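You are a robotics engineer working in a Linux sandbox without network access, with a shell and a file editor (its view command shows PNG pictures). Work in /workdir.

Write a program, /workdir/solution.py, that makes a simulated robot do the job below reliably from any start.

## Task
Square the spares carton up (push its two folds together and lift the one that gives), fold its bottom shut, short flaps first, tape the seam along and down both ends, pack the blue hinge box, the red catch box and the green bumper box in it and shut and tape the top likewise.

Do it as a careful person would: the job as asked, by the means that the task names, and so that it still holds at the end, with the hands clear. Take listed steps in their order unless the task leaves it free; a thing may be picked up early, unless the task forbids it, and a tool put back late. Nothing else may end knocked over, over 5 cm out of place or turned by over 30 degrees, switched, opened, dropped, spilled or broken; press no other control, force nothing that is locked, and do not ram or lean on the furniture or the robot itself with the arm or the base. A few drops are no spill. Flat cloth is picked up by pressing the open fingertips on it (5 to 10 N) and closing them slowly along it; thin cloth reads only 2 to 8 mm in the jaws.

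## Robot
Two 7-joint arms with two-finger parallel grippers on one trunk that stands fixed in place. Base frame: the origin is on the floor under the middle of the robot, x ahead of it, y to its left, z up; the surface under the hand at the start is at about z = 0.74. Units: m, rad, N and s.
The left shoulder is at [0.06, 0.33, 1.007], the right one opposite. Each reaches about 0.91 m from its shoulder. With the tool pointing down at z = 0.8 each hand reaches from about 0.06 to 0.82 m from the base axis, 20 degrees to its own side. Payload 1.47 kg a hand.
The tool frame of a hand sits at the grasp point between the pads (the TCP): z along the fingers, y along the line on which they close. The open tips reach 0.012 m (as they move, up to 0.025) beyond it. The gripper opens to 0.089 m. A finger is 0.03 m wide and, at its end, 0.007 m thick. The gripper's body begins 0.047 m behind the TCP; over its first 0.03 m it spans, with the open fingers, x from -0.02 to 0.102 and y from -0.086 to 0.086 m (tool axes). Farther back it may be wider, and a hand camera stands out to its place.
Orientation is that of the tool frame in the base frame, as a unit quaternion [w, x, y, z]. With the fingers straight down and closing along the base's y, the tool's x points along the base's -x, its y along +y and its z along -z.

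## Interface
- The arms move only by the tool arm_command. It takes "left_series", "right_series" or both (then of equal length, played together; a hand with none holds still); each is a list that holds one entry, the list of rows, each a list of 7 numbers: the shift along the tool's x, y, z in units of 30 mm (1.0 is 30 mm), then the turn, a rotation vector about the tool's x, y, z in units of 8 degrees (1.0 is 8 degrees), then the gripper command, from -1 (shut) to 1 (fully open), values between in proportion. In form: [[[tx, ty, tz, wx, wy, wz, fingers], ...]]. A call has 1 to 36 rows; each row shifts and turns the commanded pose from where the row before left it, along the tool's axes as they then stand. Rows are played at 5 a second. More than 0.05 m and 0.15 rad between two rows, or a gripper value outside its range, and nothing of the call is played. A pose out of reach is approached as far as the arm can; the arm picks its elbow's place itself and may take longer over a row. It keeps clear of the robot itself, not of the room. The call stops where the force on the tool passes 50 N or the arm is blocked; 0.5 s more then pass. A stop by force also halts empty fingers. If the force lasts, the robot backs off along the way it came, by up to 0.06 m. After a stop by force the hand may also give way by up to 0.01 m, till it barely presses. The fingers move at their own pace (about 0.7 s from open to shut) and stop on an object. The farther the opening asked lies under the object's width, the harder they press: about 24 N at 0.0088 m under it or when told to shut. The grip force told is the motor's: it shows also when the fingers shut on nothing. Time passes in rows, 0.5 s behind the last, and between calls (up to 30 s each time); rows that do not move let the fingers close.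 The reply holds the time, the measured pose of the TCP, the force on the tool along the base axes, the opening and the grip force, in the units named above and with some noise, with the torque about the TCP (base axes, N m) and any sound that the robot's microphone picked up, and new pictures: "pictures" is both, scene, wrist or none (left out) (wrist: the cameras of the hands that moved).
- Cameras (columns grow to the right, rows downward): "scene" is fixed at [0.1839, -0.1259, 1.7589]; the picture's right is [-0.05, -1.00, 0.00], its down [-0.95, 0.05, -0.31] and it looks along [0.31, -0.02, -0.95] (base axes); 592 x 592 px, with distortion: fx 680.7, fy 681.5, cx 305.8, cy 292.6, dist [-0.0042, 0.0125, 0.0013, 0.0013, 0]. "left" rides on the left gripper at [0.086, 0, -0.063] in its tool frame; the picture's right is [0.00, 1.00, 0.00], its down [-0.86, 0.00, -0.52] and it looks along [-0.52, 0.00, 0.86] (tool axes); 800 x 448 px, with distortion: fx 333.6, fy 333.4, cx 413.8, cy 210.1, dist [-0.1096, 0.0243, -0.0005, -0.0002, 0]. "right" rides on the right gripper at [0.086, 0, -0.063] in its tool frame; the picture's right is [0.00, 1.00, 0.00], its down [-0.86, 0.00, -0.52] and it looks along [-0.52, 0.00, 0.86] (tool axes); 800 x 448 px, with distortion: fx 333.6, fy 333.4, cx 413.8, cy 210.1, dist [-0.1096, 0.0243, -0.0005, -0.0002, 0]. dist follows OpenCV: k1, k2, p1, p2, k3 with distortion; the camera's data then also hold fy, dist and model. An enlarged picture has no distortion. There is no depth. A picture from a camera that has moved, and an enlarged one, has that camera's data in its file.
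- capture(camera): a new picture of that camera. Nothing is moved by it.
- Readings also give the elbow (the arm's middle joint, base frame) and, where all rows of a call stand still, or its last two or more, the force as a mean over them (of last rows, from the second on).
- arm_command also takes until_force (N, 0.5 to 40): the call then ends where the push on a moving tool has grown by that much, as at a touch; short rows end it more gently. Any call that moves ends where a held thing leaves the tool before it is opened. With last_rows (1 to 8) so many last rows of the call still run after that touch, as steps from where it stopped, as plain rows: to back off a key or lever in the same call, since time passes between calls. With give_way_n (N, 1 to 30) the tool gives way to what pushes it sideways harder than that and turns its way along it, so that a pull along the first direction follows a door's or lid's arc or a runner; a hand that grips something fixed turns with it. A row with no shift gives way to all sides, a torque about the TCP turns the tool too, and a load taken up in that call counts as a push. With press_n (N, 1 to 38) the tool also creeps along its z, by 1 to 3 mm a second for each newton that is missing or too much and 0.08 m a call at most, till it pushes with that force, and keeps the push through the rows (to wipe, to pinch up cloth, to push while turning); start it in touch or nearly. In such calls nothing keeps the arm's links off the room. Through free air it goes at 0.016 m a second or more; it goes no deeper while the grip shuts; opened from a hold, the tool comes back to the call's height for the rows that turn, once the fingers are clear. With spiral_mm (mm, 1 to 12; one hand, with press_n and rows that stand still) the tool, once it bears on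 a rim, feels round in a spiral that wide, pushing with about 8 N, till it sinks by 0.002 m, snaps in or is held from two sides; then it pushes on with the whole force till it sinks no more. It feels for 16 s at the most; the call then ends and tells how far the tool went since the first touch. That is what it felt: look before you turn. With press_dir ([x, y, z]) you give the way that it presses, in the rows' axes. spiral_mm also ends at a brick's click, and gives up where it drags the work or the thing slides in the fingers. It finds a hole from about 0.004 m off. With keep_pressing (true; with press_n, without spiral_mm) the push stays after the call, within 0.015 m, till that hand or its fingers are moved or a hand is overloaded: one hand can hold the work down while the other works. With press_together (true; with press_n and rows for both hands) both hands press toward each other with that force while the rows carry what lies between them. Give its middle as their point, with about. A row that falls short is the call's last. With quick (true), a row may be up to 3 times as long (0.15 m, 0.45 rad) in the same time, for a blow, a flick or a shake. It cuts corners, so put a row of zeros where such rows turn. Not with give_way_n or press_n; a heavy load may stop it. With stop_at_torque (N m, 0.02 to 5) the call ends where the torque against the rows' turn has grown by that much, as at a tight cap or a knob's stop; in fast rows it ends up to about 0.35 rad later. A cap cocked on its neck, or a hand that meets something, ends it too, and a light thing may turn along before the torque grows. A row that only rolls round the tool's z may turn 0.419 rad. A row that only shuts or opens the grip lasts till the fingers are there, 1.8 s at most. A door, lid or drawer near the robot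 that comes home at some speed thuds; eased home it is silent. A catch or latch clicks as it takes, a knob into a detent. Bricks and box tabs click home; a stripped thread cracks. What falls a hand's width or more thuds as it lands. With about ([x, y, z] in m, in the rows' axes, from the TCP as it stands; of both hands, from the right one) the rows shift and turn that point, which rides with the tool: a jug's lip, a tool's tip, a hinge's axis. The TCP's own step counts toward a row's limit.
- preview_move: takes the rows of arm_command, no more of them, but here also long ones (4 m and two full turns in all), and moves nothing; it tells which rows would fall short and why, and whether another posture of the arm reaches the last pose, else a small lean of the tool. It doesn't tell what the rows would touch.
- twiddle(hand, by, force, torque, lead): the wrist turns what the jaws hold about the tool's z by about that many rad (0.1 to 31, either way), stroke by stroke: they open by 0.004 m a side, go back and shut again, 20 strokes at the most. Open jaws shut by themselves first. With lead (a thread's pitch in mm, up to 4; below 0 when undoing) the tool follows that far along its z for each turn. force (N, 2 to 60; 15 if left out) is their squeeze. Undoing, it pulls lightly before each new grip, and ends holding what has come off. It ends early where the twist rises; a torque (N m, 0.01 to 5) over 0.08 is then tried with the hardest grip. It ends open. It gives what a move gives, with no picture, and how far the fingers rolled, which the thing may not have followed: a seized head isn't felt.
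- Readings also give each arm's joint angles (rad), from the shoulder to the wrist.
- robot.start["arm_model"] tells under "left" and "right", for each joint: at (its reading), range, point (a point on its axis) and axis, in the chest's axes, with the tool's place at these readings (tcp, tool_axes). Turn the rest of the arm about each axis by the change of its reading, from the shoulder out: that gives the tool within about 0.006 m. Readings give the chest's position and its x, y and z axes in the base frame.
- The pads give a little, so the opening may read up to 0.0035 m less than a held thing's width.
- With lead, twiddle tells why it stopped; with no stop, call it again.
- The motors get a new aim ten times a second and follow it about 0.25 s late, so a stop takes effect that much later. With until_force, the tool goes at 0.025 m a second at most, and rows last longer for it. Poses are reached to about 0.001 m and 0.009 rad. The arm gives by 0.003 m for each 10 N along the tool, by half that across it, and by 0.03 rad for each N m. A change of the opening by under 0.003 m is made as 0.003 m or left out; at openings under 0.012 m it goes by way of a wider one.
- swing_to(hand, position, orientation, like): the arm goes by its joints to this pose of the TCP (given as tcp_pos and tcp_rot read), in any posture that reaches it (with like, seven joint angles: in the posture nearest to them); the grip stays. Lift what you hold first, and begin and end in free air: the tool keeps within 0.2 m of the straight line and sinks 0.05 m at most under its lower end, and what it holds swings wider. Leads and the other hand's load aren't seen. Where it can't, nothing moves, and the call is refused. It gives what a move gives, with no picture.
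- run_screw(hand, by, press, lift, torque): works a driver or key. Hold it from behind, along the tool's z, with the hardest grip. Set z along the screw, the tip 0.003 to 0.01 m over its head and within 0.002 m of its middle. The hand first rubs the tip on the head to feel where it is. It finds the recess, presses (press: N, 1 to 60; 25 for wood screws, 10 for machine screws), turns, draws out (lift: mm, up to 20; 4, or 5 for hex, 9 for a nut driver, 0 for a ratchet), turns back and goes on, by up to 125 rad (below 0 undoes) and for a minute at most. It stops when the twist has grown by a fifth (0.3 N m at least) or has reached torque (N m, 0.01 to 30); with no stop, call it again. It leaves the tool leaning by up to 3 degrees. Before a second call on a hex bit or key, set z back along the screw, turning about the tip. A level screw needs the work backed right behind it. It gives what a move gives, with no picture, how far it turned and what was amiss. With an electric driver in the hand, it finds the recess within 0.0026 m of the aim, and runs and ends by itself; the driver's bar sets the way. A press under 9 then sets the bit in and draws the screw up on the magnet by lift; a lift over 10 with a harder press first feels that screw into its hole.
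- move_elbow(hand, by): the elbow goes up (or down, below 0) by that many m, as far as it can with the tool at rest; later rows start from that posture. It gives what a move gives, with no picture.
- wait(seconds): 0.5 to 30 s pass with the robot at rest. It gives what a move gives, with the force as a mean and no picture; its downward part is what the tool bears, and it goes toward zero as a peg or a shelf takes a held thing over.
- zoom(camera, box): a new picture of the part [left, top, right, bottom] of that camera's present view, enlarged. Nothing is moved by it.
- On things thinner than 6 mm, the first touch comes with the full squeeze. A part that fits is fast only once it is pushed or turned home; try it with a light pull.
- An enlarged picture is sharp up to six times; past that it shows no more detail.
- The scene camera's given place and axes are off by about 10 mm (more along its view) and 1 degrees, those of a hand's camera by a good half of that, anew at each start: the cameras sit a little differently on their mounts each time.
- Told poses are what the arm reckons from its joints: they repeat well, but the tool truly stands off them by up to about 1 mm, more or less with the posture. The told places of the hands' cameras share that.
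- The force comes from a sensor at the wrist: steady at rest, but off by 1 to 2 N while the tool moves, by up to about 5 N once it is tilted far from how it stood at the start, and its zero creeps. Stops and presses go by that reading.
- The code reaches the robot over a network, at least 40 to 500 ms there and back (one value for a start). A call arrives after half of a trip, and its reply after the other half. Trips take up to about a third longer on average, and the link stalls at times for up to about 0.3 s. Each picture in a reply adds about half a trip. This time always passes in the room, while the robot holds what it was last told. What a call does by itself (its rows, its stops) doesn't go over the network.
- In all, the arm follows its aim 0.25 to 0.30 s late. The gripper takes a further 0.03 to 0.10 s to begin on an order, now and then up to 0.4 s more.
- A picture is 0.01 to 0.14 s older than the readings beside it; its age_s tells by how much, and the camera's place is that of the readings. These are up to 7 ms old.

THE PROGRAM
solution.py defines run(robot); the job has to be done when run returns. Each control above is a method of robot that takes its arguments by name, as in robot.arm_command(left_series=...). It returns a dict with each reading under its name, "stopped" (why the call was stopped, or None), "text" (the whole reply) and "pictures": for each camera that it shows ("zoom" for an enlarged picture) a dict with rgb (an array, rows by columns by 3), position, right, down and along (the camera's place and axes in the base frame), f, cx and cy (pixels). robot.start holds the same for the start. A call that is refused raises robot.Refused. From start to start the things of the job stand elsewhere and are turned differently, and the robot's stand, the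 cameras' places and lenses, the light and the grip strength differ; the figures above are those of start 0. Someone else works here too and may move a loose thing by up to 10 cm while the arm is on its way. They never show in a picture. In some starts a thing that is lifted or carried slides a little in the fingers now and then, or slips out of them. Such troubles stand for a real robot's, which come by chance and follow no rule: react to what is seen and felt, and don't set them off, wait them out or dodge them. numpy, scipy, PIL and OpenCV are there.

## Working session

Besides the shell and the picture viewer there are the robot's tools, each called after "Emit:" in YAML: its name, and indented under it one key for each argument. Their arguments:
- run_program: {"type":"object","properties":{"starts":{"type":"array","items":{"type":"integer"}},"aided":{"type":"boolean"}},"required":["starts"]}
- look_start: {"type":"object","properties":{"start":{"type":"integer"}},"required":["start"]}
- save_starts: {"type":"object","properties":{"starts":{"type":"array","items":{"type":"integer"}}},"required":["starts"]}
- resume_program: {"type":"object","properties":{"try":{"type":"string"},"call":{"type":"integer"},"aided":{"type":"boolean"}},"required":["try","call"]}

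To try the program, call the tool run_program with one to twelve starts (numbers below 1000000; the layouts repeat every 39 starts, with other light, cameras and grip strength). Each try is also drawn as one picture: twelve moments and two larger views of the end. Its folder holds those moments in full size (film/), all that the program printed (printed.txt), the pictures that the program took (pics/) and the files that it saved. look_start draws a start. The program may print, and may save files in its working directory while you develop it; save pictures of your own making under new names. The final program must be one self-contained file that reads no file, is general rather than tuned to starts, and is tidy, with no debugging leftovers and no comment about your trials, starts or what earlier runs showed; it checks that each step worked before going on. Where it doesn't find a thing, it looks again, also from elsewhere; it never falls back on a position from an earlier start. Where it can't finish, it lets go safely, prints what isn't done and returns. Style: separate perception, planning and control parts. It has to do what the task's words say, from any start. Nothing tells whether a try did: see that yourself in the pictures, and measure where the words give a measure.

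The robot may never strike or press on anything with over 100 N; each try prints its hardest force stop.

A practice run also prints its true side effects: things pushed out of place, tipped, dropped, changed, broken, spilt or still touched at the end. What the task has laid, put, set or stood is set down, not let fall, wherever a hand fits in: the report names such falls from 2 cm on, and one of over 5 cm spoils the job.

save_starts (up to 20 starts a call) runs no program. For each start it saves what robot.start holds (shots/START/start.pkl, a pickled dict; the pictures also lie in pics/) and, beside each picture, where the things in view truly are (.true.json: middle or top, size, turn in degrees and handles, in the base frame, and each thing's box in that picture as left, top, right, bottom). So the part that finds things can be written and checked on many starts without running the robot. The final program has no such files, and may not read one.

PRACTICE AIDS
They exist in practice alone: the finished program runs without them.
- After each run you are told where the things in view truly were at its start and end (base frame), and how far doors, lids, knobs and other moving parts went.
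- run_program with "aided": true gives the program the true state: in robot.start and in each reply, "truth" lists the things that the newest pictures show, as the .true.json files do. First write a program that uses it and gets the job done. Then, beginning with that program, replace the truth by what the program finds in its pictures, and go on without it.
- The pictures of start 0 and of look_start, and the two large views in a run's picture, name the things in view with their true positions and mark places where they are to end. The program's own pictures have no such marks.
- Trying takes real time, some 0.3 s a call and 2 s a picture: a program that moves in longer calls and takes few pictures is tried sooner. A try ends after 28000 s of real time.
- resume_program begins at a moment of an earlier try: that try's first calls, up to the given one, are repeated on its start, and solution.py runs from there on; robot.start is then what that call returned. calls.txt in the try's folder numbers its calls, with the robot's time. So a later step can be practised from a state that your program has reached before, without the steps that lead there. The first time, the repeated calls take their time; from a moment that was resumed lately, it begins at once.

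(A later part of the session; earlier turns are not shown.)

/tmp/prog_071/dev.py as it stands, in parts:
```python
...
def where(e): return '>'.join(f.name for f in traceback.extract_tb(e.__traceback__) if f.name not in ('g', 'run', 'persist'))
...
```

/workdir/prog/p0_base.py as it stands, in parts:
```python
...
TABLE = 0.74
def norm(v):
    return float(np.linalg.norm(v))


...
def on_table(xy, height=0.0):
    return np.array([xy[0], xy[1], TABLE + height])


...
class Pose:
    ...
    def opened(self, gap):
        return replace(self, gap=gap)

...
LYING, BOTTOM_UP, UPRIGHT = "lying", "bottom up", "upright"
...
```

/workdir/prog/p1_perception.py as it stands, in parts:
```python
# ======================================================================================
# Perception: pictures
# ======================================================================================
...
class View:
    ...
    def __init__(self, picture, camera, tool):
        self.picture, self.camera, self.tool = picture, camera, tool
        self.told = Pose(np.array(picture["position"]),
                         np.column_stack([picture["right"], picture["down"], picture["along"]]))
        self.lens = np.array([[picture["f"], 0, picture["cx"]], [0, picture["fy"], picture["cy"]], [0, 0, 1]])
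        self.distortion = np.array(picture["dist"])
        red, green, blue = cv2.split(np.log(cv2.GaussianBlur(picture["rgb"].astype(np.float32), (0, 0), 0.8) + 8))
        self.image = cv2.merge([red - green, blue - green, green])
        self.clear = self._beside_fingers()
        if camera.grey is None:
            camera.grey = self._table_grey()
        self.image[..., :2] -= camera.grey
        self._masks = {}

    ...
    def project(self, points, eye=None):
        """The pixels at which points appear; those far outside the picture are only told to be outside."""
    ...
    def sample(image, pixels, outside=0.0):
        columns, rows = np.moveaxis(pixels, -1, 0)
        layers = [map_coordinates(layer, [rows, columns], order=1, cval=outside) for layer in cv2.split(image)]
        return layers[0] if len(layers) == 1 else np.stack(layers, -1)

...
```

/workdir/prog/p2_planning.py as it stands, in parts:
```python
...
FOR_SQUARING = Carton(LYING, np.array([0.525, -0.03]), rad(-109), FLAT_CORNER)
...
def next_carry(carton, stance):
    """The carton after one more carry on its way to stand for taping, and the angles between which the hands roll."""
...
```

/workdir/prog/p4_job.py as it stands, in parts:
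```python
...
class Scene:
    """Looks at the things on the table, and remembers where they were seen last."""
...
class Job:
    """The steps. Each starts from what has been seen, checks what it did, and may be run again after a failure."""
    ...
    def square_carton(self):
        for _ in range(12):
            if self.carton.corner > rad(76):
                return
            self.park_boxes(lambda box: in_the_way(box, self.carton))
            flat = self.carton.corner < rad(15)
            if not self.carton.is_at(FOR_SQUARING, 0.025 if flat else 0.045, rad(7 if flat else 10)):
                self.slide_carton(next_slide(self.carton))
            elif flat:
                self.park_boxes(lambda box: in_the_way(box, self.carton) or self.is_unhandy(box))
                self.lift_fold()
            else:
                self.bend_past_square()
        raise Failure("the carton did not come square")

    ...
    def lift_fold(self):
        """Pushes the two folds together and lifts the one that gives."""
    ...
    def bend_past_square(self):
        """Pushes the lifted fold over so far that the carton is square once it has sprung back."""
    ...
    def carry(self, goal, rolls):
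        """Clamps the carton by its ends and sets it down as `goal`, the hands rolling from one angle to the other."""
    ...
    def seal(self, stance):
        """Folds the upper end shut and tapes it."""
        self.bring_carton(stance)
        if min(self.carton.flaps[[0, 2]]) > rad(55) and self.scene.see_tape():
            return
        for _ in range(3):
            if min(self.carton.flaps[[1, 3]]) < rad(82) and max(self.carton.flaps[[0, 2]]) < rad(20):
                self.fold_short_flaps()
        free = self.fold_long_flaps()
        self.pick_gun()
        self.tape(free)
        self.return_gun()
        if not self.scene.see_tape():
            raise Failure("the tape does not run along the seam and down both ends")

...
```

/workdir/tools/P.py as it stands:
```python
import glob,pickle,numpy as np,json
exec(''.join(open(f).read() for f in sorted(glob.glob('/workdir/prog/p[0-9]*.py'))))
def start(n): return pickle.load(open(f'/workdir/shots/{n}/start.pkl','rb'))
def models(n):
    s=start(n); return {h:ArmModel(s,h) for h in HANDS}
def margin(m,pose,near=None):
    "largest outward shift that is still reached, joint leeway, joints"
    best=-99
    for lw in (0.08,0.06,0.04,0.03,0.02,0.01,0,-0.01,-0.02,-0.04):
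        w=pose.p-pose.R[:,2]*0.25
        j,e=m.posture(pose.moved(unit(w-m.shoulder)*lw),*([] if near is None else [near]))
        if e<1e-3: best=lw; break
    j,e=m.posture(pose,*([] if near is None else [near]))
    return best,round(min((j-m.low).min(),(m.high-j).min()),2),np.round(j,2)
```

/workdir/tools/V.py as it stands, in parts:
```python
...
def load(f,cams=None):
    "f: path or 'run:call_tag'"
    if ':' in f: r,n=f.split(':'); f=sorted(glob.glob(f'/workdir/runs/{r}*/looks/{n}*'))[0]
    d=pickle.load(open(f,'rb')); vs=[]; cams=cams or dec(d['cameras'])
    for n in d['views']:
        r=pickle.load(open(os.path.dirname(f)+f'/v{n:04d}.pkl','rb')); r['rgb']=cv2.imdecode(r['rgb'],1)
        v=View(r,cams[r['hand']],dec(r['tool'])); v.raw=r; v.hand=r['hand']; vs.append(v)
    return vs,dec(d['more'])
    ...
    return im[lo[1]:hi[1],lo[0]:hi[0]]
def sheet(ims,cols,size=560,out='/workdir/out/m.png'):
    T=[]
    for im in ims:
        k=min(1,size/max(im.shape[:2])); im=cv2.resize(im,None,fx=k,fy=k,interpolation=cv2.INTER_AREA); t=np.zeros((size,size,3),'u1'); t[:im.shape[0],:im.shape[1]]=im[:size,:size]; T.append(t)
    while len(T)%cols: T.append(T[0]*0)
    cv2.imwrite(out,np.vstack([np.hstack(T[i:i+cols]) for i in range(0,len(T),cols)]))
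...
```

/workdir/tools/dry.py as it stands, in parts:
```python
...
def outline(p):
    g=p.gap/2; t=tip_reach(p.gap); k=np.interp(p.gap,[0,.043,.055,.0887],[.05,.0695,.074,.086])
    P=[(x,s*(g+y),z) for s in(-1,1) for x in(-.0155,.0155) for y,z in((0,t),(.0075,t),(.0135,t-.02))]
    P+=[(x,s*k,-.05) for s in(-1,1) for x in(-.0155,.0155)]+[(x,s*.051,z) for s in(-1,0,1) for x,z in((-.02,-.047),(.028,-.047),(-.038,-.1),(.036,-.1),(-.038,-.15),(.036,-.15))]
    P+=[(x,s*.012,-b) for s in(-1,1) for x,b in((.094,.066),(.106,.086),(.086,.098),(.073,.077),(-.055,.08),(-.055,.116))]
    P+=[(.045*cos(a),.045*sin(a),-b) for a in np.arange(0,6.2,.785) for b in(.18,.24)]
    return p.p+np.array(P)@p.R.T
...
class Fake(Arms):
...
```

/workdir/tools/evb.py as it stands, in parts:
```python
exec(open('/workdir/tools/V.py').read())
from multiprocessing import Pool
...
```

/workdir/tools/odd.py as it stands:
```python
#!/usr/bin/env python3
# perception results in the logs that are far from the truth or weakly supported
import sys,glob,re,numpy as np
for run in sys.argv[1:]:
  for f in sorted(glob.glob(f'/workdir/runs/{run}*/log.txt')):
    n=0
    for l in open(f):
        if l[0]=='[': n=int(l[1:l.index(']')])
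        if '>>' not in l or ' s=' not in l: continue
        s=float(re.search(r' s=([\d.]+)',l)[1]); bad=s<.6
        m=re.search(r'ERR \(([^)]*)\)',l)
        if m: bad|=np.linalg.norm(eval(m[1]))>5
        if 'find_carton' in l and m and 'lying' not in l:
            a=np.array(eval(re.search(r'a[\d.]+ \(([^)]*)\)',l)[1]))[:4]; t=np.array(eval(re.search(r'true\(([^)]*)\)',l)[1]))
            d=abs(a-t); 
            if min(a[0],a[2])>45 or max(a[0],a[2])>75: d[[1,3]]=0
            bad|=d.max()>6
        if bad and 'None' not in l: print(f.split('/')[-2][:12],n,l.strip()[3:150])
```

```bash
cd /workdir; head -60 runs/077_start140/log.txt | cut -c1-220; ls runs/077_start140/pics | head -30; grep -n -i "moved\|slip" runs/077_start140/*.txt | head
```

```text
==== step 0 finding the things @0
[1] 4s swing_to |l F(0.1,-0.1,-0.4) lq(0.12,-0.17,0.20,1.98,-0.18,0.82,0.41) el(0.06,0.32,1.30)
[2] 6s x2 |l F(0.1,-0.1,-0.5)
[3] 10s swing_to |r F(-0.2,0.5,0.3) rq(0.01,-0.26,-0.01,2.08,-0.00,0.78,0.00) el(0.04,-0.33,1.30)
[4] 11s x2 |r F(-0.3,0.4,0.3)
[7] 18s x14 |l F(0.3,-0.3,0.1) e(1,0,-1) |r F(0.4,-0.4,0.3)
[10] 22s x7 |l F(0.1,0.0,0.0) |r F(0.4,-0.7,0.2)
  >> find_flat_carton[6] lying (0.6661,-0.2225) h-127.0 a2.1 (-0,0,0,-0,-0,0,-0,-0) s=0.92 ERR (-1.9,-0.3) h-0.5 a-0.2 true(0,0,0,0) 7.7s
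  >> find_gun[6] gun (0.6977,-0.6861,0.7690) h15.6 s=0.90 ERR (-3.3,3.9) h-0.4  3.7s
  >> find_box[6] blue (0.5016,-0.0246) h45.2 s=0.63 ERR (3.6,2.4) h-2.8 2.6s
  >> find_box[6] red (0.8430,0.0933) h8.5 s=0.88 ERR (5.0,-1.7) h-0.5 1.7s
  >> find_box[6] green (0.6676,-0.0220) h121.7 s=0.93 ERR (3.6,2.0) h-1.3 2.1s
==== step 1 squaring the carton @12
-- square_carton @12
-- park_boxes @12
-- park_box blue @12
-- pick_box blue Grasp(hand='left', turn=np.float64(0.0), lean=np.float64(0.17453292519943295), depth=0.024) @12
[13] 47s x17 |r F(-0.5,0.8,0.5)
[14] 51s x12 |l F(-0.2,0.3,-0.4)
[15] 52s x2 |l F(0.2,0.4,-0.2)
  >> find_box_again[1] blue (0.5018,-0.0266) h47.9 s=0.82 ERR (3.8,0.4) h-0.1 0.0s
[17] 54s x3 |l F(-0.3,0.4,-0.2)
[18] 57s x10 |l F(-0.3,0.3,-0.3)
  >> find_box_again[1] blue (0.5020,-0.0262) h46.8 s=0.88 ERR (4.0,0.8) h-1.2 0.0s
[20] 59s x3 |l F(-0.5,0.4,0.1) g52.1/25
[21] 61s x4 |l F(-0.4,0.7,-2.0) g52.1/24
-- put_box left pose (0.5010,0.3086,0.7737) z(0.100,0.142,-0.985) @21
[22] 62s x2 |l F(0.3,0.5,-1.3) g52.1/23
[23] 65s x10 |l F(-0.1,0.6,-2.0) g52.1/24
[24] 67s x4 |l F(0.1,0.3,-1.5) g52.1/24
[25] 71s x20 |l F(-0.1,0.6,-1.6) e(0,0,17) g52.1/24 !! stopped in row 16 (left hand): touch
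[26] 73s x3 |l F(0.0,0.3,0.0) !! heard: thud
[27] 75s x5 |l F(-0.2,0.4,-0.2)
   box tilted {'name': 'blue hinge box', 'centre': [0.819, 0.418, 0.026], 'size': [0.095, 0.052, 0.036], 'yaw': -160.0, 'tilt': 90, 'foot_top_z': [0.0, 0.052]}
  >> find_box_again[1] blue (0.5039,0.3072) h50.4 s=0.02 ERR (-315.1,-110.8) h30.4 0.0s
   box tilted {'name': 'blue hinge box', 'centre': [0.819, 0.418, 0.026], 'size': [0.095, 0.052, 0.036], 'yaw': -160.0, 'tilt': 90, 'foot_top_z': [0.0, 0.052]}
  >> find_box[1] blue (0.5935,0.3690) h179.6 s=0.21 ERR (-225.5,-49.0) h-20.4 0.4s
[29] 77s x1 |l F(-0.4,0.1,0.2)
[30] 80s x10 |l F(-0.2,0.3,-0.3) |r F(-0.1,-0.3,-0.2)
   box tilted {'name': 'blue hinge box', 'centre': [0.819, 0.418, 0.026], 'size': [0.095, 0.052, 0.036], 'yaw': -160.0, 'tilt': 90, 'foot_top_z': [0.0, 0.052]}
  >> find_box[2] None s=0.00 0.0s
[33] 84s x5 |l F(-0.4,-0.0,-0.4) |r F(-0.5,-0.0,0.5)
   box tilted {'name': 'blue hinge box', 'centre': [0.819, 0.418, 0.026], 'size': [0.095, 0.052, 0.036], 'yaw': -160.0, 'tilt': 90, 'foot_top_z': [0.0, 0.052]}
  >> find_box[2] None s=0.00 0.0s
[36] 88s x10 |l F(-0.2,-0.0,-0.5) |r F(-0.4,-0.0,0.1) e(1,1,0)
   box tilted {'name': 'blue hinge box', 'centre': [0.819, 0.418, 0.026], 'size': [0.095, 0.052, 0.036], 'yaw': -160.0, 'tilt': 90, 'foot_top_z': [0.0, 0.052]}
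  >> find_box[2] None s=0.00 0.0s
!!!! RETRY Failure('the blue box was nowhere to be seen') square_carton>park_boxes><genexpr>>park_box>see_box>search
   snap babf=0 ribf=-0 baw=178 batf=0 frbf=0
-- let_go @39
[40] 94s x14 |l F(-0.3,0.4,-0.1) e(0,1,1) |r F(-0.5,0.1,0.0)
  >> find_carton[2] lying (0.6658,-0.2227) h-127.0 a2.3 (1,0,1,0,1,0,0,0) s=0.95 ERR (-1.6,-0.4) h-0.5 a0.0 true(0,0,0,0) 0.2s
[43] 99s x14 |l F(-0.2,0.8,-0.2) e(1,-1,1) |r F(-0.3,-0.2,0.2)
   box tilted {'name': 'blue hinge box', 'centre': [0.819, 0.418, 0.026], 'size': [0.095, 0.052, 0.036], 'yaw': -160.0, 'tilt': 90, 'foot_top_z': [0.0, 0.052]}
  >> find_box[4] None s=0.00 0.0s
[46] 102s x4 |l F(-0.3,0.5,-0.5) |r F(-0.2,-0.1,0.4)
   box tilted {'name': 'blue hinge box', 'centre': [0.819, 0.418, 0.026], 'size': [0.095, 0.052, 0.036], 'yaw': -160.0, 'tilt': 90, 'foot_top_z': [0.0, 0.052]}
  >> find_box[2] None s=0.00 0.0s
[49] 106s x5 |l F(-0.2,0.4,-0.3) |r F(0.2,-0.4,0.2)
   box tilted {'name': 'blue hinge box', 'centre': [0.819, 0.418, 0.026], 'size': [0.095, 0.052, 0.036], 'yaw': -160.0, 'tilt': 90, 'foot_top_z': [0.0, 0.052]}
000_left.json
000_left.png
000_right.json
000_right.png
000_scene.json
000_scene.png
007_left.json
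007_left.png
008_right.json
008_right.png
011_left.json
011_left.png
012_right.json
012_right.png
014_left.json
014_left.png
015_right.json
015_right.png
020_left.json
020_left.png
024_left.json
024_left.png
036_left.json
036_left.png
040_left.json
040_left.png
041_right.json
041_right.png
044_left.json
044_left.png
```

View /workdir/runs/077_start140/film.png

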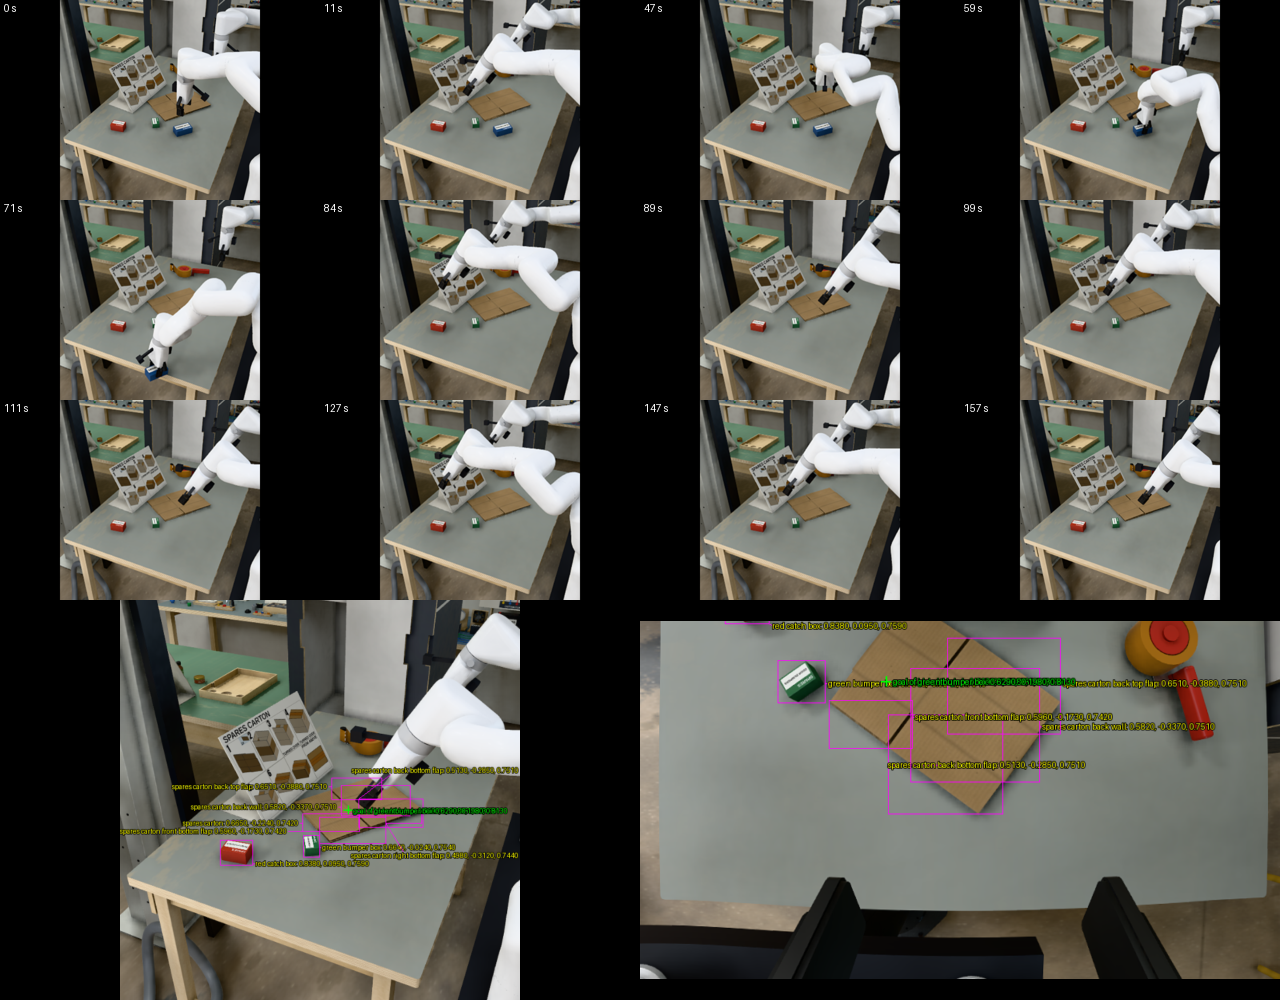

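```bash
cd /workdir; cat > /tmp/t2.py <<'E'
exec(open('/workdir/tools/V.py').read())
ims=[]
for n in range(39):
    st=pickle.load(open(f'/workdir/shots/{n}/start.pkl','rb')); p=st['pictures']['scene']
    R=np.c_[p['right'],p['down'],p['along']]
    ys,xs=np.meshgrid(np.arange(.62,-.9,-.006),np.arange(1.2,.1,-.006))
    P=np.stack([xs,ys,np.full_like(xs,TABLE)],-1); L=(P-p['position'])@R
    u=(L[...,0]/L[...,2]*p['f']+p['cx']).astype('f4'); v=(L[...,1]/L[...,2]*p['fy']+p['cy']).astype('f4')
    im=cv2.remap(p['rgb'][...,::-1].copy(),u,v,cv2.INTER_LINEAR)
    c=int((.62-.31)/.006); im[::3,c]=(0,0,255); r=int((1.2-.37)/.006); im[r,::3]=(0,0,255)
    cv2.putText(im,str(n),(2,14),0,.5,(0,255,255)); ims.append(im)
ims.append(ims[0]*0);ims.append(ims[0]*0);ims.append(ims[0]*0)
cv2.imwrite('/workdir/out/m.png',np.vstack([np.hstack(ims[i:i+6]) for i in range(0,42,6)]))
E
python3 /tmp/t2.py
```

```text
(no output)
```

View /workdir/out/m.png

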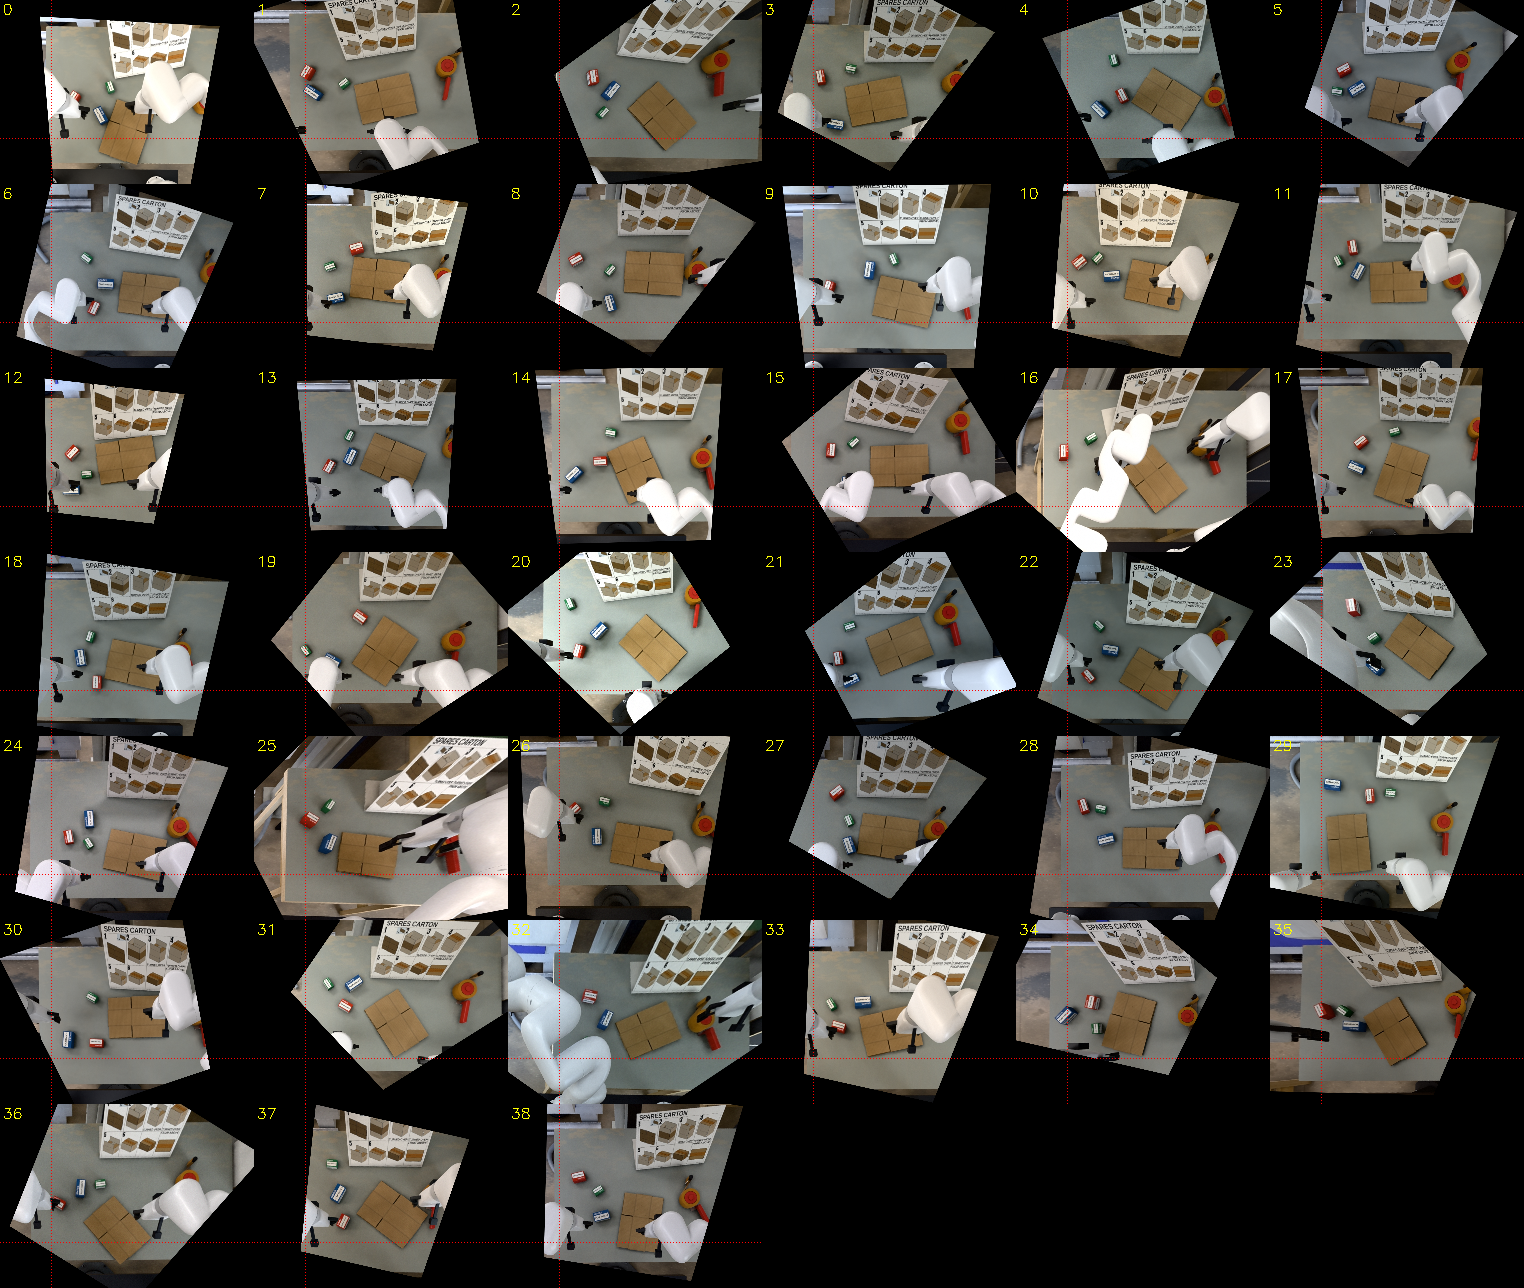

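```bash
cd /workdir; cat > /tmp/t3.py <<'E'
exec(open('/workdir/tools/V.py').read())
def profile(views, outward, places, along):
    run=np.cross(Z,outward)
    points=on_table([0,0])+np.outer(places,outward)[:,None]+np.outer(along,run)
    out=[]
    for view in views:
        inner,outer=(view.project(points+outward*d) for d in (-0.005,0.005))
        change=np.linalg.norm(view.sample(view.image,outer)-view.sample(view.image,inner),axis=-1)
        shown=(view.sample(view.clear,inner)==1)&(view.sample(view.clear,outer)==1)
        out.append(np.where(shown,change,np.nan))
    return np.array(out)
import warnings; warnings.simplefilter('ignore')
seen={}
for f in sorted(glob.glob('/workdir/runs/0[67]*/looks/*find_flat_carton*'))[::-1]:
    st=int(f.split('/')[3].split('start')[1].split('_')[0])
    if st in seen: continue
    seen[st]=1
    vs,m=load(f); o=f'{st:4d} L{st%39:2d}'
    for outward,places,along in ((Y,np.arange(.16,.56,.004),-np.arange(.38,.8,.01)),(-X,-np.arange(.48,.12,-.004),-np.arange(-.4,.28,.01))):
        p=profile(vs,outward,places,along)
        s=np.nan_to_num(np.nanmedian(np.moveaxis(p,1,0).reshape(len(places),-1),axis=1))
        i=np.argmax(s>.08); j=i+s[i:i+4].argmax()
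        o+=f' | edge {abs(places[j]):.3f} s {s[j]:.2f} before {s[:max(j-5,1)].max():.3f} max {s.max():.2f}@{abs(places[s.argmax()]):.3f} n{np.isfinite(p[:,j]).sum()}'
    print(o)
E
python3 /tmp/t3.py | sort -k2,3
```

```text
  78 L 0 | edge 0.344 s 0.15 before 0.014 max 0.15@0.344 n92 | edge 0.196 s 2.05 before 0.019 max 2.05@0.196 n182
 117 L 0 | edge 0.340 s 0.16 before 0.021 max 0.16@0.340 n134 | edge 0.196 s 2.34 before 0.028 max 2.34@0.196 n180
 118 L 1 | edge 0.392 s 0.16 before 0.024 max 0.16@0.392 n58 | edge 0.300 s 0.25 before 0.022 max 1.27@0.244 n174
 119 L 2 | edge 0.344 s 0.21 before 0.022 max 0.21@0.344 n91 | edge 0.248 s 0.25 before 0.021 max 1.00@0.228 n167
  82 L 4 | edge 0.340 s 0.15 before 0.015 max 0.15@0.340 n105 | edge 0.244 s 1.38 before 0.019 max 1.38@0.244 n137
 122 L 5 | edge 0.440 s 0.15 before 0.020 max 0.15@0.440 n47 | edge 0.300 s 0.32 before 0.016 max 1.51@0.240 n195
 123 L 6 | edge 0.340 s 0.18 before 0.017 max 0.18@0.340 n57 | edge 0.200 s 2.43 before 0.044 max 2.43@0.200 n156
  85 L 7 | edge 0.336 s 0.12 before 0.025 max 0.12@0.336 n145 | edge 0.244 s 1.45 before 0.045 max 1.45@0.244 n149
 125 L 8 | edge 0.392 s 0.20 before 0.021 max 0.20@0.392 n46 | edge 0.248 s 1.28 before 0.020 max 1.28@0.248 n148
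  87 L 9 | edge 0.392 s 0.10 before 0.013 max 0.10@0.392 n36 | edge 0.200 s 2.30 before 0.017 max 2.30@0.200 n168
 126 L 9 | edge 0.388 s 0.10 before 0.016 max 0.10@0.388 n35 | edge 0.196 s 2.38 before 0.021 max 2.38@0.196 n160
 127 L10 | edge 0.392 s 0.14 before 0.013 max 0.14@0.392 n44 | edge 0.296 s 0.25 before 0.017 max 1.41@0.240 n164
 128 L11 | edge 0.440 s 0.15 before 0.023 max 0.15@0.440 n51 | edge 0.472 s 0.25 before 0.028 max 1.83@0.248 n321
 129 L12 | edge 0.440 s 0.25 before 0.034 max 0.25@0.440 n57 | edge 0.200 s 2.45 before 0.012 max 2.45@0.200 n142
 130 L13 | edge 0.392 s 0.18 before 0.022 max 0.18@0.392 n46 | edge 0.248 s 1.82 before 0.017 max 1.82@0.248 n154
 131 L14 | edge 0.340 s 0.14 before 0.017 max 0.14@0.340 n143 | edge 0.244 s 0.58 before 0.018 max 1.31@0.232 n159
 132 L15 | edge 0.440 s 0.16 before 0.062 max 0.16@0.440 n48 | edge 0.476 s 0.32 before 0.136 max 1.08@0.244 n327
 133 L16 | edge 0.440 s 0.14 before 0.021 max 0.14@0.440 n43 | edge 0.248 s 0.87 before 0.019 max 0.87@0.248 n168
  95 L17 | edge 0.340 s 0.15 before 0.023 max 0.15@0.340 n140 | edge 0.300 s 0.25 before 0.024 max 1.63@0.236 n165
 134 L17 | edge 0.340 s 0.25 before 0.021 max 0.25@0.340 n96 | edge 0.300 s 0.25 before 0.017 max 1.34@0.240 n160
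 135 L18 | edge 0.440 s 0.15 before 0.026 max 0.15@0.440 n39 | edge 0.200 s 2.26 before 0.027 max 2.26@0.200 n162
  97 L19 | edge 0.392 s 0.18 before 0.019 max 0.18@0.392 n75 | edge 0.300 s 0.27 before 0.021 max 1.10@0.240 n171
 136 L19 | edge 0.392 s 0.15 before 0.019 max 0.15@0.392 n53 | edge 0.300 s 0.37 before 0.020 max 1.46@0.244 n195
  98 L20 | edge 0.440 s 0.26 before 0.017 max 0.26@0.440 n42 | edge 0.348 s 0.41 before 0.014 max 1.25@0.240 n242
 138 L21 | edge 0.440 s 0.15 before 0.027 max 0.15@0.440 n45 | edge 0.196 s 2.09 before 0.024 max 2.09@0.196 n137
 139 L22 | edge 0.440 s 0.13 before 0.047 max 0.13@0.440 n38 | edge 0.200 s 2.26 before 0.031 max 2.26@0.200 n179
 140 L23 | edge 0.292 s 0.12 before 0.007 max 0.12@0.292 n114 | edge 0.244 s 1.37 before 0.012 max 1.37@0.244 n162
 141 L24 | edge 0.440 s 0.19 before 0.020 max 0.19@0.440 n39 | edge 0.248 s 0.31 before 0.023 max 1.25@0.228 n189
 142 L25 | edge 0.440 s 0.15 before 0.039 max 0.15@0.440 n85 | edge 0.244 s 0.47 before 0.025 max 0.98@0.160 n186
 143 L26 | edge 0.392 s 0.18 before 0.019 max 0.18@0.392 n52 | edge 0.300 s 0.23 before 0.020 max 1.12@0.232 n178
  66 L27 | edge 0.492 s 0.20 before 0.023 max 0.20@0.492 n49 | edge 0.248 s 1.66 before 0.025 max 1.66@0.248 n162
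 109 L31 | edge 0.340 s 0.20 before 0.015 max 0.20@0.340 n116 | edge 0.300 s 0.32 before 0.016 max 1.25@0.244 n186
```

```bash
cd /workdir; grep -n -B12 -A22 "RETRY" runs/077_start142/log.txt | cut -c1-200; cat tools/dry.py
```

```text
275--- pack_box blue @244
276--- pick_box blue Grasp(hand='left', turn=3.141592653589793, lean=0.15707963267948966, depth=0.013) @244
277-[245] 570s x12 |l F(-0.5,-0.0,0.2)
278-[246] 572s x5 |l F(-0.7,-0.3,0.2)
279-  >> find_box_again[1] blue (0.5985,0.3088) h-169.3 s=0.79 ERR (1.5,-1.2) h0.7 0.0s
280-[248] 574s x4 |l F(-0.5,-0.5,-0.1)
281-[249] 576s x8 |l F(-0.6,-0.4,0.1) e(-1,1,1)
282-  >> find_box_again[1] blue (0.5988,0.3100) h-170.9 s=0.62 ERR (1.8,-0.0) h-0.9 0.0s
283-[251] 578s x3 |l F(-0.1,-0.2,0.3) e(-1,1,1) g52.0/28
284-[252] 579s x4 |l F(-0.6,-0.1,-1.6) e(-1,1,0) g52.0/28
285-[253] 581s x4 |l F(-0.4,-0.5,-1.2) g52.0/28
286-[254] 582s x14 |l F(-0.9,0.0,-0.1) e(-341,-142,-1) r(3.7,-16.0,34.1) !! heard: thud stopped in row 4 (left hand): the held thing left the tool
287:!!!! RETRY Failure('a hand lost what it held') pack>pack_box>go_over>go_over>travel
288-   snap ritf=-0 frtf=-51 letf=0 riw=87 lew=87 batf=-51 ribf=90 baw=93 frbf=90 lebf=90
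289--- let_go @255
290-[256] 584s x1 |l F(-0.9,-0.2,0.3)
291-[257] 587s x14 |l F(-0.1,-0.1,-0.3) |r F(1.1,0.7,0.9)
292-  >> find_carton[2] upright (0.4535,-0.1882) h-128.5 a92.4 (-50,-1,-48,-0,90,89,89,92) s=0.85 ERR (0.3,1.2) h-0.0 a0.2 true(-51,-0,-51,0) 2.4s
293-[260] 594s x14 |l F(-0.4,-0.6,0.8) |r F(1.3,0.6,0.9)
294-  >> find_box[4] blue (0.5782,0.2356) h1.4 s=0.74 ERR (0.2,-4.4) h-0.6 1.3s
295-  >> find_box[4] blue (0.5782,0.2356) h1.4 s=0.74 ERR (0.2,-4.4) h-0.6 1.0s
296-  >> find_box[4] red (0.7352,0.3177) h59.3 s=0.84 ERR (1.2,-0.3) h-0.7 2.8s
297-  >> find_box[4] red (0.7352,0.3177) h59.3 s=0.84 ERR (1.2,-0.3) h-0.7 2.6s
298-  >> find_box[4] green (0.4714,0.3065) h54.0 s=0.86 ERR (2.4,-3.5) h-1.0 0.3s
299-  >> find_box[4] green (0.4714,0.3065) h54.0 s=0.86 ERR (2.4,-3.5) h-1.0 0.3s
300--- pack @262
301--- bring_carton upright @262
302--- park_boxes @262
303-[263] 606s x7 |r F(0.9,0.7,1.0)
304--- pack_box blue @263
305--- pick_box blue Grasp(hand='left', turn=0.0, lean=0.15707963267948966, depth=0.013) @263
306-[264] 608s x6 |l F(-0.3,-0.6,0.3)
307-[265] 610s x5 |l F(-0.3,-0.5,0.6)
308-  >> find_box_again[1] blue (0.5788,0.2389) h2.7 s=0.78 ERR (0.8,-1.1) h0.7 0.0s
309-[267] 611s x4 |l F(-0.2,-0.4,0.0)
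# dry.py layouts... : kinematic dry run of squaring (parking, drag) and of taking the boxes, on true layouts
exec(open('/workdir/tools/P.py').read())
import sys
def f3(v, n=2): return '(' + ','.join(('%.' + str(n) + 'f') % x for x in v) + ')'
L=pickle.load(open('/workdir/out/layouts.pkl','rb'))
def outline(p):
    g=p.gap/2; t=tip_reach(p.gap); k=np.interp(p.gap,[0,.043,.055,.0887],[.05,.0695,.074,.086])
    P=[(x,s*(g+y),z) for s in(-1,1) for x in(-.0155,.0155) for y,z in((0,t),(.0075,t),(.0135,t-.02))]
    P+=[(x,s*k,-.05) for s in(-1,1) for x in(-.0155,.0155)]+[(x,s*.051,z) for s in(-1,0,1) for x,z in((-.02,-.047),(.028,-.047),(-.038,-.1),(.036,-.1),(-.038,-.15),(.036,-.15))]
    P+=[(x,s*.012,-b) for s in(-1,1) for x,b in((.094,.066),(.106,.086),(.086,.098),(.073,.077),(-.055,.08),(-.055,.116))]
    P+=[(.045*cos(a),.045*sin(a),-b) for a in np.arange(0,6.2,.785) for b in(.18,.24)]
    return p.p+np.array(P)@p.R.T
def dist(P,b):
    return np.linalg.norm(np.maximum(abs((P-b.middle)@b.axes)-b.half,0),axis=1).min()
class Fake(Arms):
    def __init__(s,st,job):
        s.robot=None; s.models={h:ArmModel(type('R',(),{'start':st}).start,h) for h in HANDS}; s.readings=dict(st)
        s.aim={h:Arms.pose(s,h) for h in HANDS}; s.q={h:Arms.joints(s,h) for h in HANDS}; s.loads={}; s.job=job; s.notes={}; s.rows=0
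    def pose(s,h): return s.aim[h]
    def joints(s,h): return s.q[h]
    def forces(s): return {h:np.zeros(3) for h in HANDS}
    def wait(s,t): pass
    def push(s,*a,**k): pass
    def touch(s,paths,**k): s.move(paths); return False
    def set_down(s,h,pose,gap): s.move({h:pose.opened(None)}); s.release(h,gap)
    def grip(s,h,w): s.loads[h]=w; s.aim[h]=s.aim[h].opened(w); return True
    def swing(s,h,goal):
        s.q[h],e=s.models[h].posture(goal); s.aim[h]=goal.opened(s.aim[h].gap if goal.gap is None else goal.gap); s.note('swing '+h,-1)
        if e>.002: s.note('SWING FAIL '+h,-e)
    def note(s,what,v):
        fr=[f.name for f in traceback.extract_stack() if f.name in vars(Job) or f.name in vars(Scene)]
        k=what+' '+'>'.join([f for f in fr if f not in('go_over','__init__')][-2:]); s.notes[k]=min(s.notes.get(k,9),v)
    def _play(s,paths,**o):
        n=len(next(iter(paths.values())))
        for i in range(n):
            s.rows+=1
            for h in paths:
                p=paths[h][i]; p=p.opened(s.aim[h].gap if p.gap is None else p.gap)
                q,e=s.models[h].solve(p,s.q[h],6)
                if e>.002: q,e=s.models[h].solve(p,q,30)
                s.q[h]=q; s.aim[h]=p
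                if e>.003:
                    s.note('REACH '+h,-e)
                    if e>.02 or i==n-1:
                        s.aim[h]=s.models[h].chain(q)[0].opened(p.gap); return TOO_FAR
            O={h:outline(s.aim[h]) for h in HANDS}
            d=np.linalg.norm(O['left'][:,None]-O['right'][None],axis=2).min()
            if d<.04: s.note('hands',d)
            for h in paths:
                for b in s.job.scene.boxes.values():
                    if b.colour!=s.job.target or h!=s.job.hand:
                        d=dist(O[h],b.blocks()[0])
                        if d<.008: s.note(f'box {b.colour} {h}',d)
                if O[h][:,2].min()<TABLE-.002: s.note('table '+h,O[h][:,2].min()-TABLE)
                if s.job.leaf is not None:
                    P=(O[h]-s.job.leaf[0])@rotation(Z*s.job.leaf[1]); 
                    d=np.maximum(np.maximum(abs(P[:,0])-.21,P[:,2]-.133),(-P[:,1]-.0965+(P[:,2]+.133)*.364)*.94).min()
                    if d<.02: s.note('leaflet '+h,d)
        return None
import traceback
def run(i):
    l=L[i]; T=l['T']; job=Job.__new__(Job); job.arms=a=Fake(start(i),job); job.scene=sc=Scene(a); job.gun_home=None; job.taken_from={}; job.slots=list(SLOTS)
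    job.target=job.hand=None; job.leaf=(np.array(T['leaflet']['centre']),rad(T['leaflet']['yaw'])) if 'leaflet' in T else None
    sc.boxes={c:Box(c,np.array(t['centre'][:2]),rad(t['yaw']),BOX_SIZES[c]) for c in BOX_SIZES for k,t in T.items() if k.startswith(c) and 'box' in k}
    c=Carton(LYING,np.array(l['xy']),wrap(rad(l['yaw'])+2)-2,FLAT_CORNER); out=[]
    sc.glance=lambda *h:[None]*len(h)
    for h,p in overviews(.62).items(): a.swing(h,p)
    sc.look(looks_at(c.middle)); sc.look(looks_at(c.middle,rad(35),.2,.24)); sc.carton=c
    sc.see_box=lambda c,h:True
    def see_carton(*g,**k):
        sc.carton=g[0] if g else sc.carton; sc.look(looks_at(sc.carton.middle))
    sc.see_carton=see_carton
    globals()['find_box_again']=lambda *a:(None,1)
    pick=job.pick_box
    def pick_box(c,g): job.target,job.hand=c,g.hand; out.append(f'{c[0]}:{g.hand[0]}{math.degrees(g.lean):.0f}'); return pick(c,g)
    job.pick_box=pick_box
    pull=job.pull_box
    def pull_box(c):
        out.append('PULL '+c); job.target=c; job.hand,s,e=pull_path(sc.boxes[c],sc.obstacles(),a.models); pull(c); sc.boxes[c]=replace(sc.boxes[c],xy=sc.boxes[c].xy+(e.p-s.p)[:2])
    job.pull_box=pull_box
    slide=job.slide_carton
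    def slide_carton(g): job.target=None; out.append('slide'); slide(g)
    job.slide_carton=slide_carton
    try:
        job.square_carton()
        for k in list(sc.boxes):
            g=packing_grasp(sc.boxes[k],sc.obstacles(k),a.models)
            if not g: out.append('NOGRASP '+k); continue
            sc.carton=replace(FOR_TAPING,stance=UPRIGHT); job.target,job.hand=k,'left'; pick(k,g); a.release('left',OPEN); del sc.boxes[k]
    except Failure as e: out.append('FAIL '+str(e))
    print(i,a.rows,*out,'|',*[f'[{k} {v*1000:.0f}]' for k,v in a.notes.items() if k.strip() not in('swing left','swing right')],flush=True)
for i in map(int,sys.argv[1:]): run(i)
```

```bash
cd /workdir; python3 tools/tp.py 077 | awk '{print $2, gsub(/#/,"",$(NF-1))*2+2, gsub(/#/,"",$NF)*2+2}' | paste - - ; python3 tools/odd.py 077 | grep -v start140; grep -h "heard: thud" runs/0[67]*/log.txt | grep -v "^\[.*x3 " | wc -l
```

```text
bottom 64 62	upright 98 98
bottom 64 66	upright 98 98
bottom 64 62	upright 98 98
bottom 62 64	upright 98 98
bottom 64 62	upright 98 98
bottom 64 62	upright 98 98
bottom 64 64	upright 98 98
bottom 64 64	upright 98 98
077_start134 81 find_box_again[1] green (0.8276,-0.1260) h106.0 s=0.53 ERR (-2.4,-1.0) h-0.0 0.0s
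077_start134 87 find_box_again[1] green (0.8271,-0.1259) h105.1 s=0.45 ERR (-2.9,-0.9) h-0.9 0.0s
077_start134 292 find_box_again[1] blue (0.6138,0.3112) h10.0 s=0.57 ERR (-0.2,1.2) h-0.0 0.0s
077_start134 309 find_box_again[1] red (0.6951,0.2333) h-80.0 s=0.56 ERR (1.1,1.3) h-0.0 0.0s
077_start134 332 find_box_again[1] green (0.4883,0.3144) h145.7 s=0.59 ERR (-0.7,1.4) h0.7 0.0s
077_start135 18 find_box_again[1] red (0.4152,0.0500) h0.0 s=0.54 ERR (2.2,1.0) h1.0 0.0s
077_start135 24 find_box_again[1] red (0.4149,0.0501) h0.1 s=0.55 ERR (1.9,1.1) h1.1 0.0s
077_start135 255 find_box_again[1] blue (0.5501,0.3109) h10.8 s=0.51 ERR (2.1,1.9) h0.8 0.0s
077_start135 261 find_box_again[1] blue (0.5504,0.3126) h9.0 s=0.53 ERR (2.4,3.6) h-1.0 0.0s
077_start135 278 find_box_again[1] red (0.4053,0.3101) h54.6 s=0.59 ERR (1.3,3.1) h-0.4 0.0s
077_start136 355 find_carton[1] upright (0.4369,-0.1727) h-127.0 a90.6 (82,83,53,82,90,90,89,91) s=0.72 ERR (-0.6,-0.2) h0.2 a-0.4 true(90,90,53,90) 1.2s
077_start138 34 find_box_again[1] red (0.5543,0.1459) h6.9 s=0.55 ERR (0.3,-2.1) h-0.1 0.0s
077_start138 77 find_box_again[1] green (0.7415,0.0777) h107.8 s=0.56 ERR (0.5,-2.3) h0.8 0.0s
077_start138 276 find_box_again[1] blue (0.4243,0.3092) h-124.5 s=0.57 ERR (1.3,-1.8) h0.5 0.0s
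077_start138 304 find_carton[1] upright (0.4530,-0.1878) h-128.5 a91.3 (-43,-0,-52,2,89,90,89,90) s=0.79 ERR (0.8,-1.7) h0.0 a-1.0 true(-51,0,-52,0) 0.8s
077_start138 316 find_box_again[1] green (0.6915,0.3105) h100.3 s=0.55 ERR (-2.5,-0.5) h0.3 0.0s
077_start138 322 find_box_again[1] green (0.6924,0.3107) h101.3 s=0.52 ERR (-1.6,-0.3) h1.3 0.0s
077_start139 262 find_box_again[1] blue (0.6153,0.3087) h-168.9 s=0.57 ERR (2.3,-2.3) h0.1 0.0s
077_start141 18 find_box_again[1] green (0.5691,0.0911) h32.1 s=0.59 ERR (-1.9,-0.9) h0.1 0.0s
077_start141 34 find_box_again[1] red (0.6060,0.2036) h9.8 s=0.00 ERR (-69.0,50.6) h-4.2 0.0s
077_start141 37 find_box_again[1] red (0.6058,0.2037) h9.7 s=0.00 ERR (-69.2,50.7) h-4.3 0.0s
077_start141 321 find_box_again[1] green (0.5645,0.3100) h99.1 s=0.59 ERR (-1.5,0.0) h-0.9 0.0s
077_start141 361 find_carton[1] upright (0.4311,-0.1813) h-128.5 a90.9 (83,83,53,81,90,90,89,91) s=0.79 ERR (2.0,-0.9) h-0.2 a-0.0 true(90,90,53,90) 0.8s
077_start142 134 find_gun[1] gun (0.5852,-0.4826,0.7690) h7.8 s=0.66 ERR (3.2,5.4) h-2.2  0.7s
077_start142 296 find_carton[1] upright (0.4524,-0.1902) h-128.8 a92.3 (-43,1,-52,3,89,90,89,92) s=0.82 ERR (-0.2,1.3) h-0.2 a-0.2 true(-50,-0,-51,0) 1.1s
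077_start143 48 find_box_again[1] green (0.7851,0.0425) h72.7 s=0.39 ERR (-4.9,-1.5) h-3.3 0.0s
077_start143 54 find_box_again[1] green (0.7858,0.0418) h75.8 s=0.49 ERR (-4.2,-2.2) h-0.2 0.0s
077_start143 205 find_carton[2] bottom up (0.4404,-0.1823) h-126.3 a87.2 (83,102,91,90,1,-1,1,0) s=0.73 ERR (0.6,0.6) h0.2 a-0.2 true(90,90,90,90) 1.7s
077_start143 279 find_box_again[1] red (0.7379,0.2224) h133.1 s=0.57 ERR (-3.1,-2.6) h2.1 0.0s
077_start143 341 find_carton[1] upright (0.4534,-0.1968) h-128.0 a90.9 (83,83,53,81,90,89,89,90) s=0.81 ERR (1.1,0.7) h-0.2 a0.2 true(90,90,53,90) 1.1s
5
```

```bash
cd /workdir; cat > /tmp/t4.py <<'E'
import sys; sys.argv=sys.argv[:1]
exec(open('/workdir/tools/dry.py').read())
pts={}
def run2(i):
    job=Job.__new__(Job); job.arms=a=Fake(start(i),job); job.scene=sc=Scene(a); job.gun_home=None; job.taken_from={}
    job.target=job.hand=job.leaf=None; sc.boxes={}
    def play(paths,**o):
        fr=[f.name for f in traceback.extract_stack() if f.name in ('carry','lift_fold','bend_past_square','slide_carton','fold_short_flaps','fold_long_flaps')]
        for h in paths:
            for p in paths[h]:
                p=p.opened(a.aim[h].gap if p.gap is None else p.gap); a.aim[h]=p
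                O=outline(p); pts.setdefault((fr[-1] if fr else '')+job.tag,[]).extend(O[O[:,2]<TABLE+.06])
    a._play=play
    def see_carton(*g,**k): sc.carton=g[0] if g else sc.carton
    sc.see_carton=see_carton
    job.tag=''; sc.carton=FOR_SQUARING; job.lift_fold(); job.bend_past_square()
    job.tag='1'; job.carry(*next_carry(sc.carton,BOTTOM_UP))
    for k in '234':
        job.tag=k; job.carry(*next_carry(sc.carton,UPRIGHT))
    print(sc.carton)
run2(0)
im=np.full((900,900,3),255,'u1'); S=1200
def px(p): return (int((0.4-p[1])*S),int((0.9-p[0])*S))
for x in np.arange(.2,.91,.1): cv2.line(im,px((x,.4)),px((x,-.4)),(220,220,220)); cv2.putText(im,'%.1f'%x,px((x,.39)),0,.4,(0,0,0))
for y in np.arange(-.3,.41,.1): cv2.line(im,px((.1,y)),px((.9,y)),(220,220,220)); cv2.putText(im,'%.1f'%y,px((.88,y)),0,.4,(0,0,0))
g=FOR_SQUARING
for m,r in [(g.middle, 0.222)] + [(g.middle - g.along * d, 0.065) for d in (0.20, 0.25, 0.30)]: cv2.circle(im,px(m),int(r*S),(0,0,0))
cols=[(255,0,0),(0,160,0),(0,0,255),(200,0,200),(0,160,200),(120,120,0),(90,90,90)]
for j,((k,P),c) in enumerate(zip(pts.items(),cols)):
    cv2.putText(im,k,(700,20+20*j),0,.5,c)
    for p in P: cv2.circle(im,px(p),3 if p[2]<TABLE+.043 else 1,c,-1)
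cv2.imwrite('/workdir/out/m.png',im)
E
python3 /tmp/t4.py
```

```text
Carton(stance='upright', xy=array([ 0.44, -0.18]), heading=-2.2165681500327987, corner=1.5707963267948966, flaps=array([0., 0., 0., 0., 0., 0., 0., 0.]))
```

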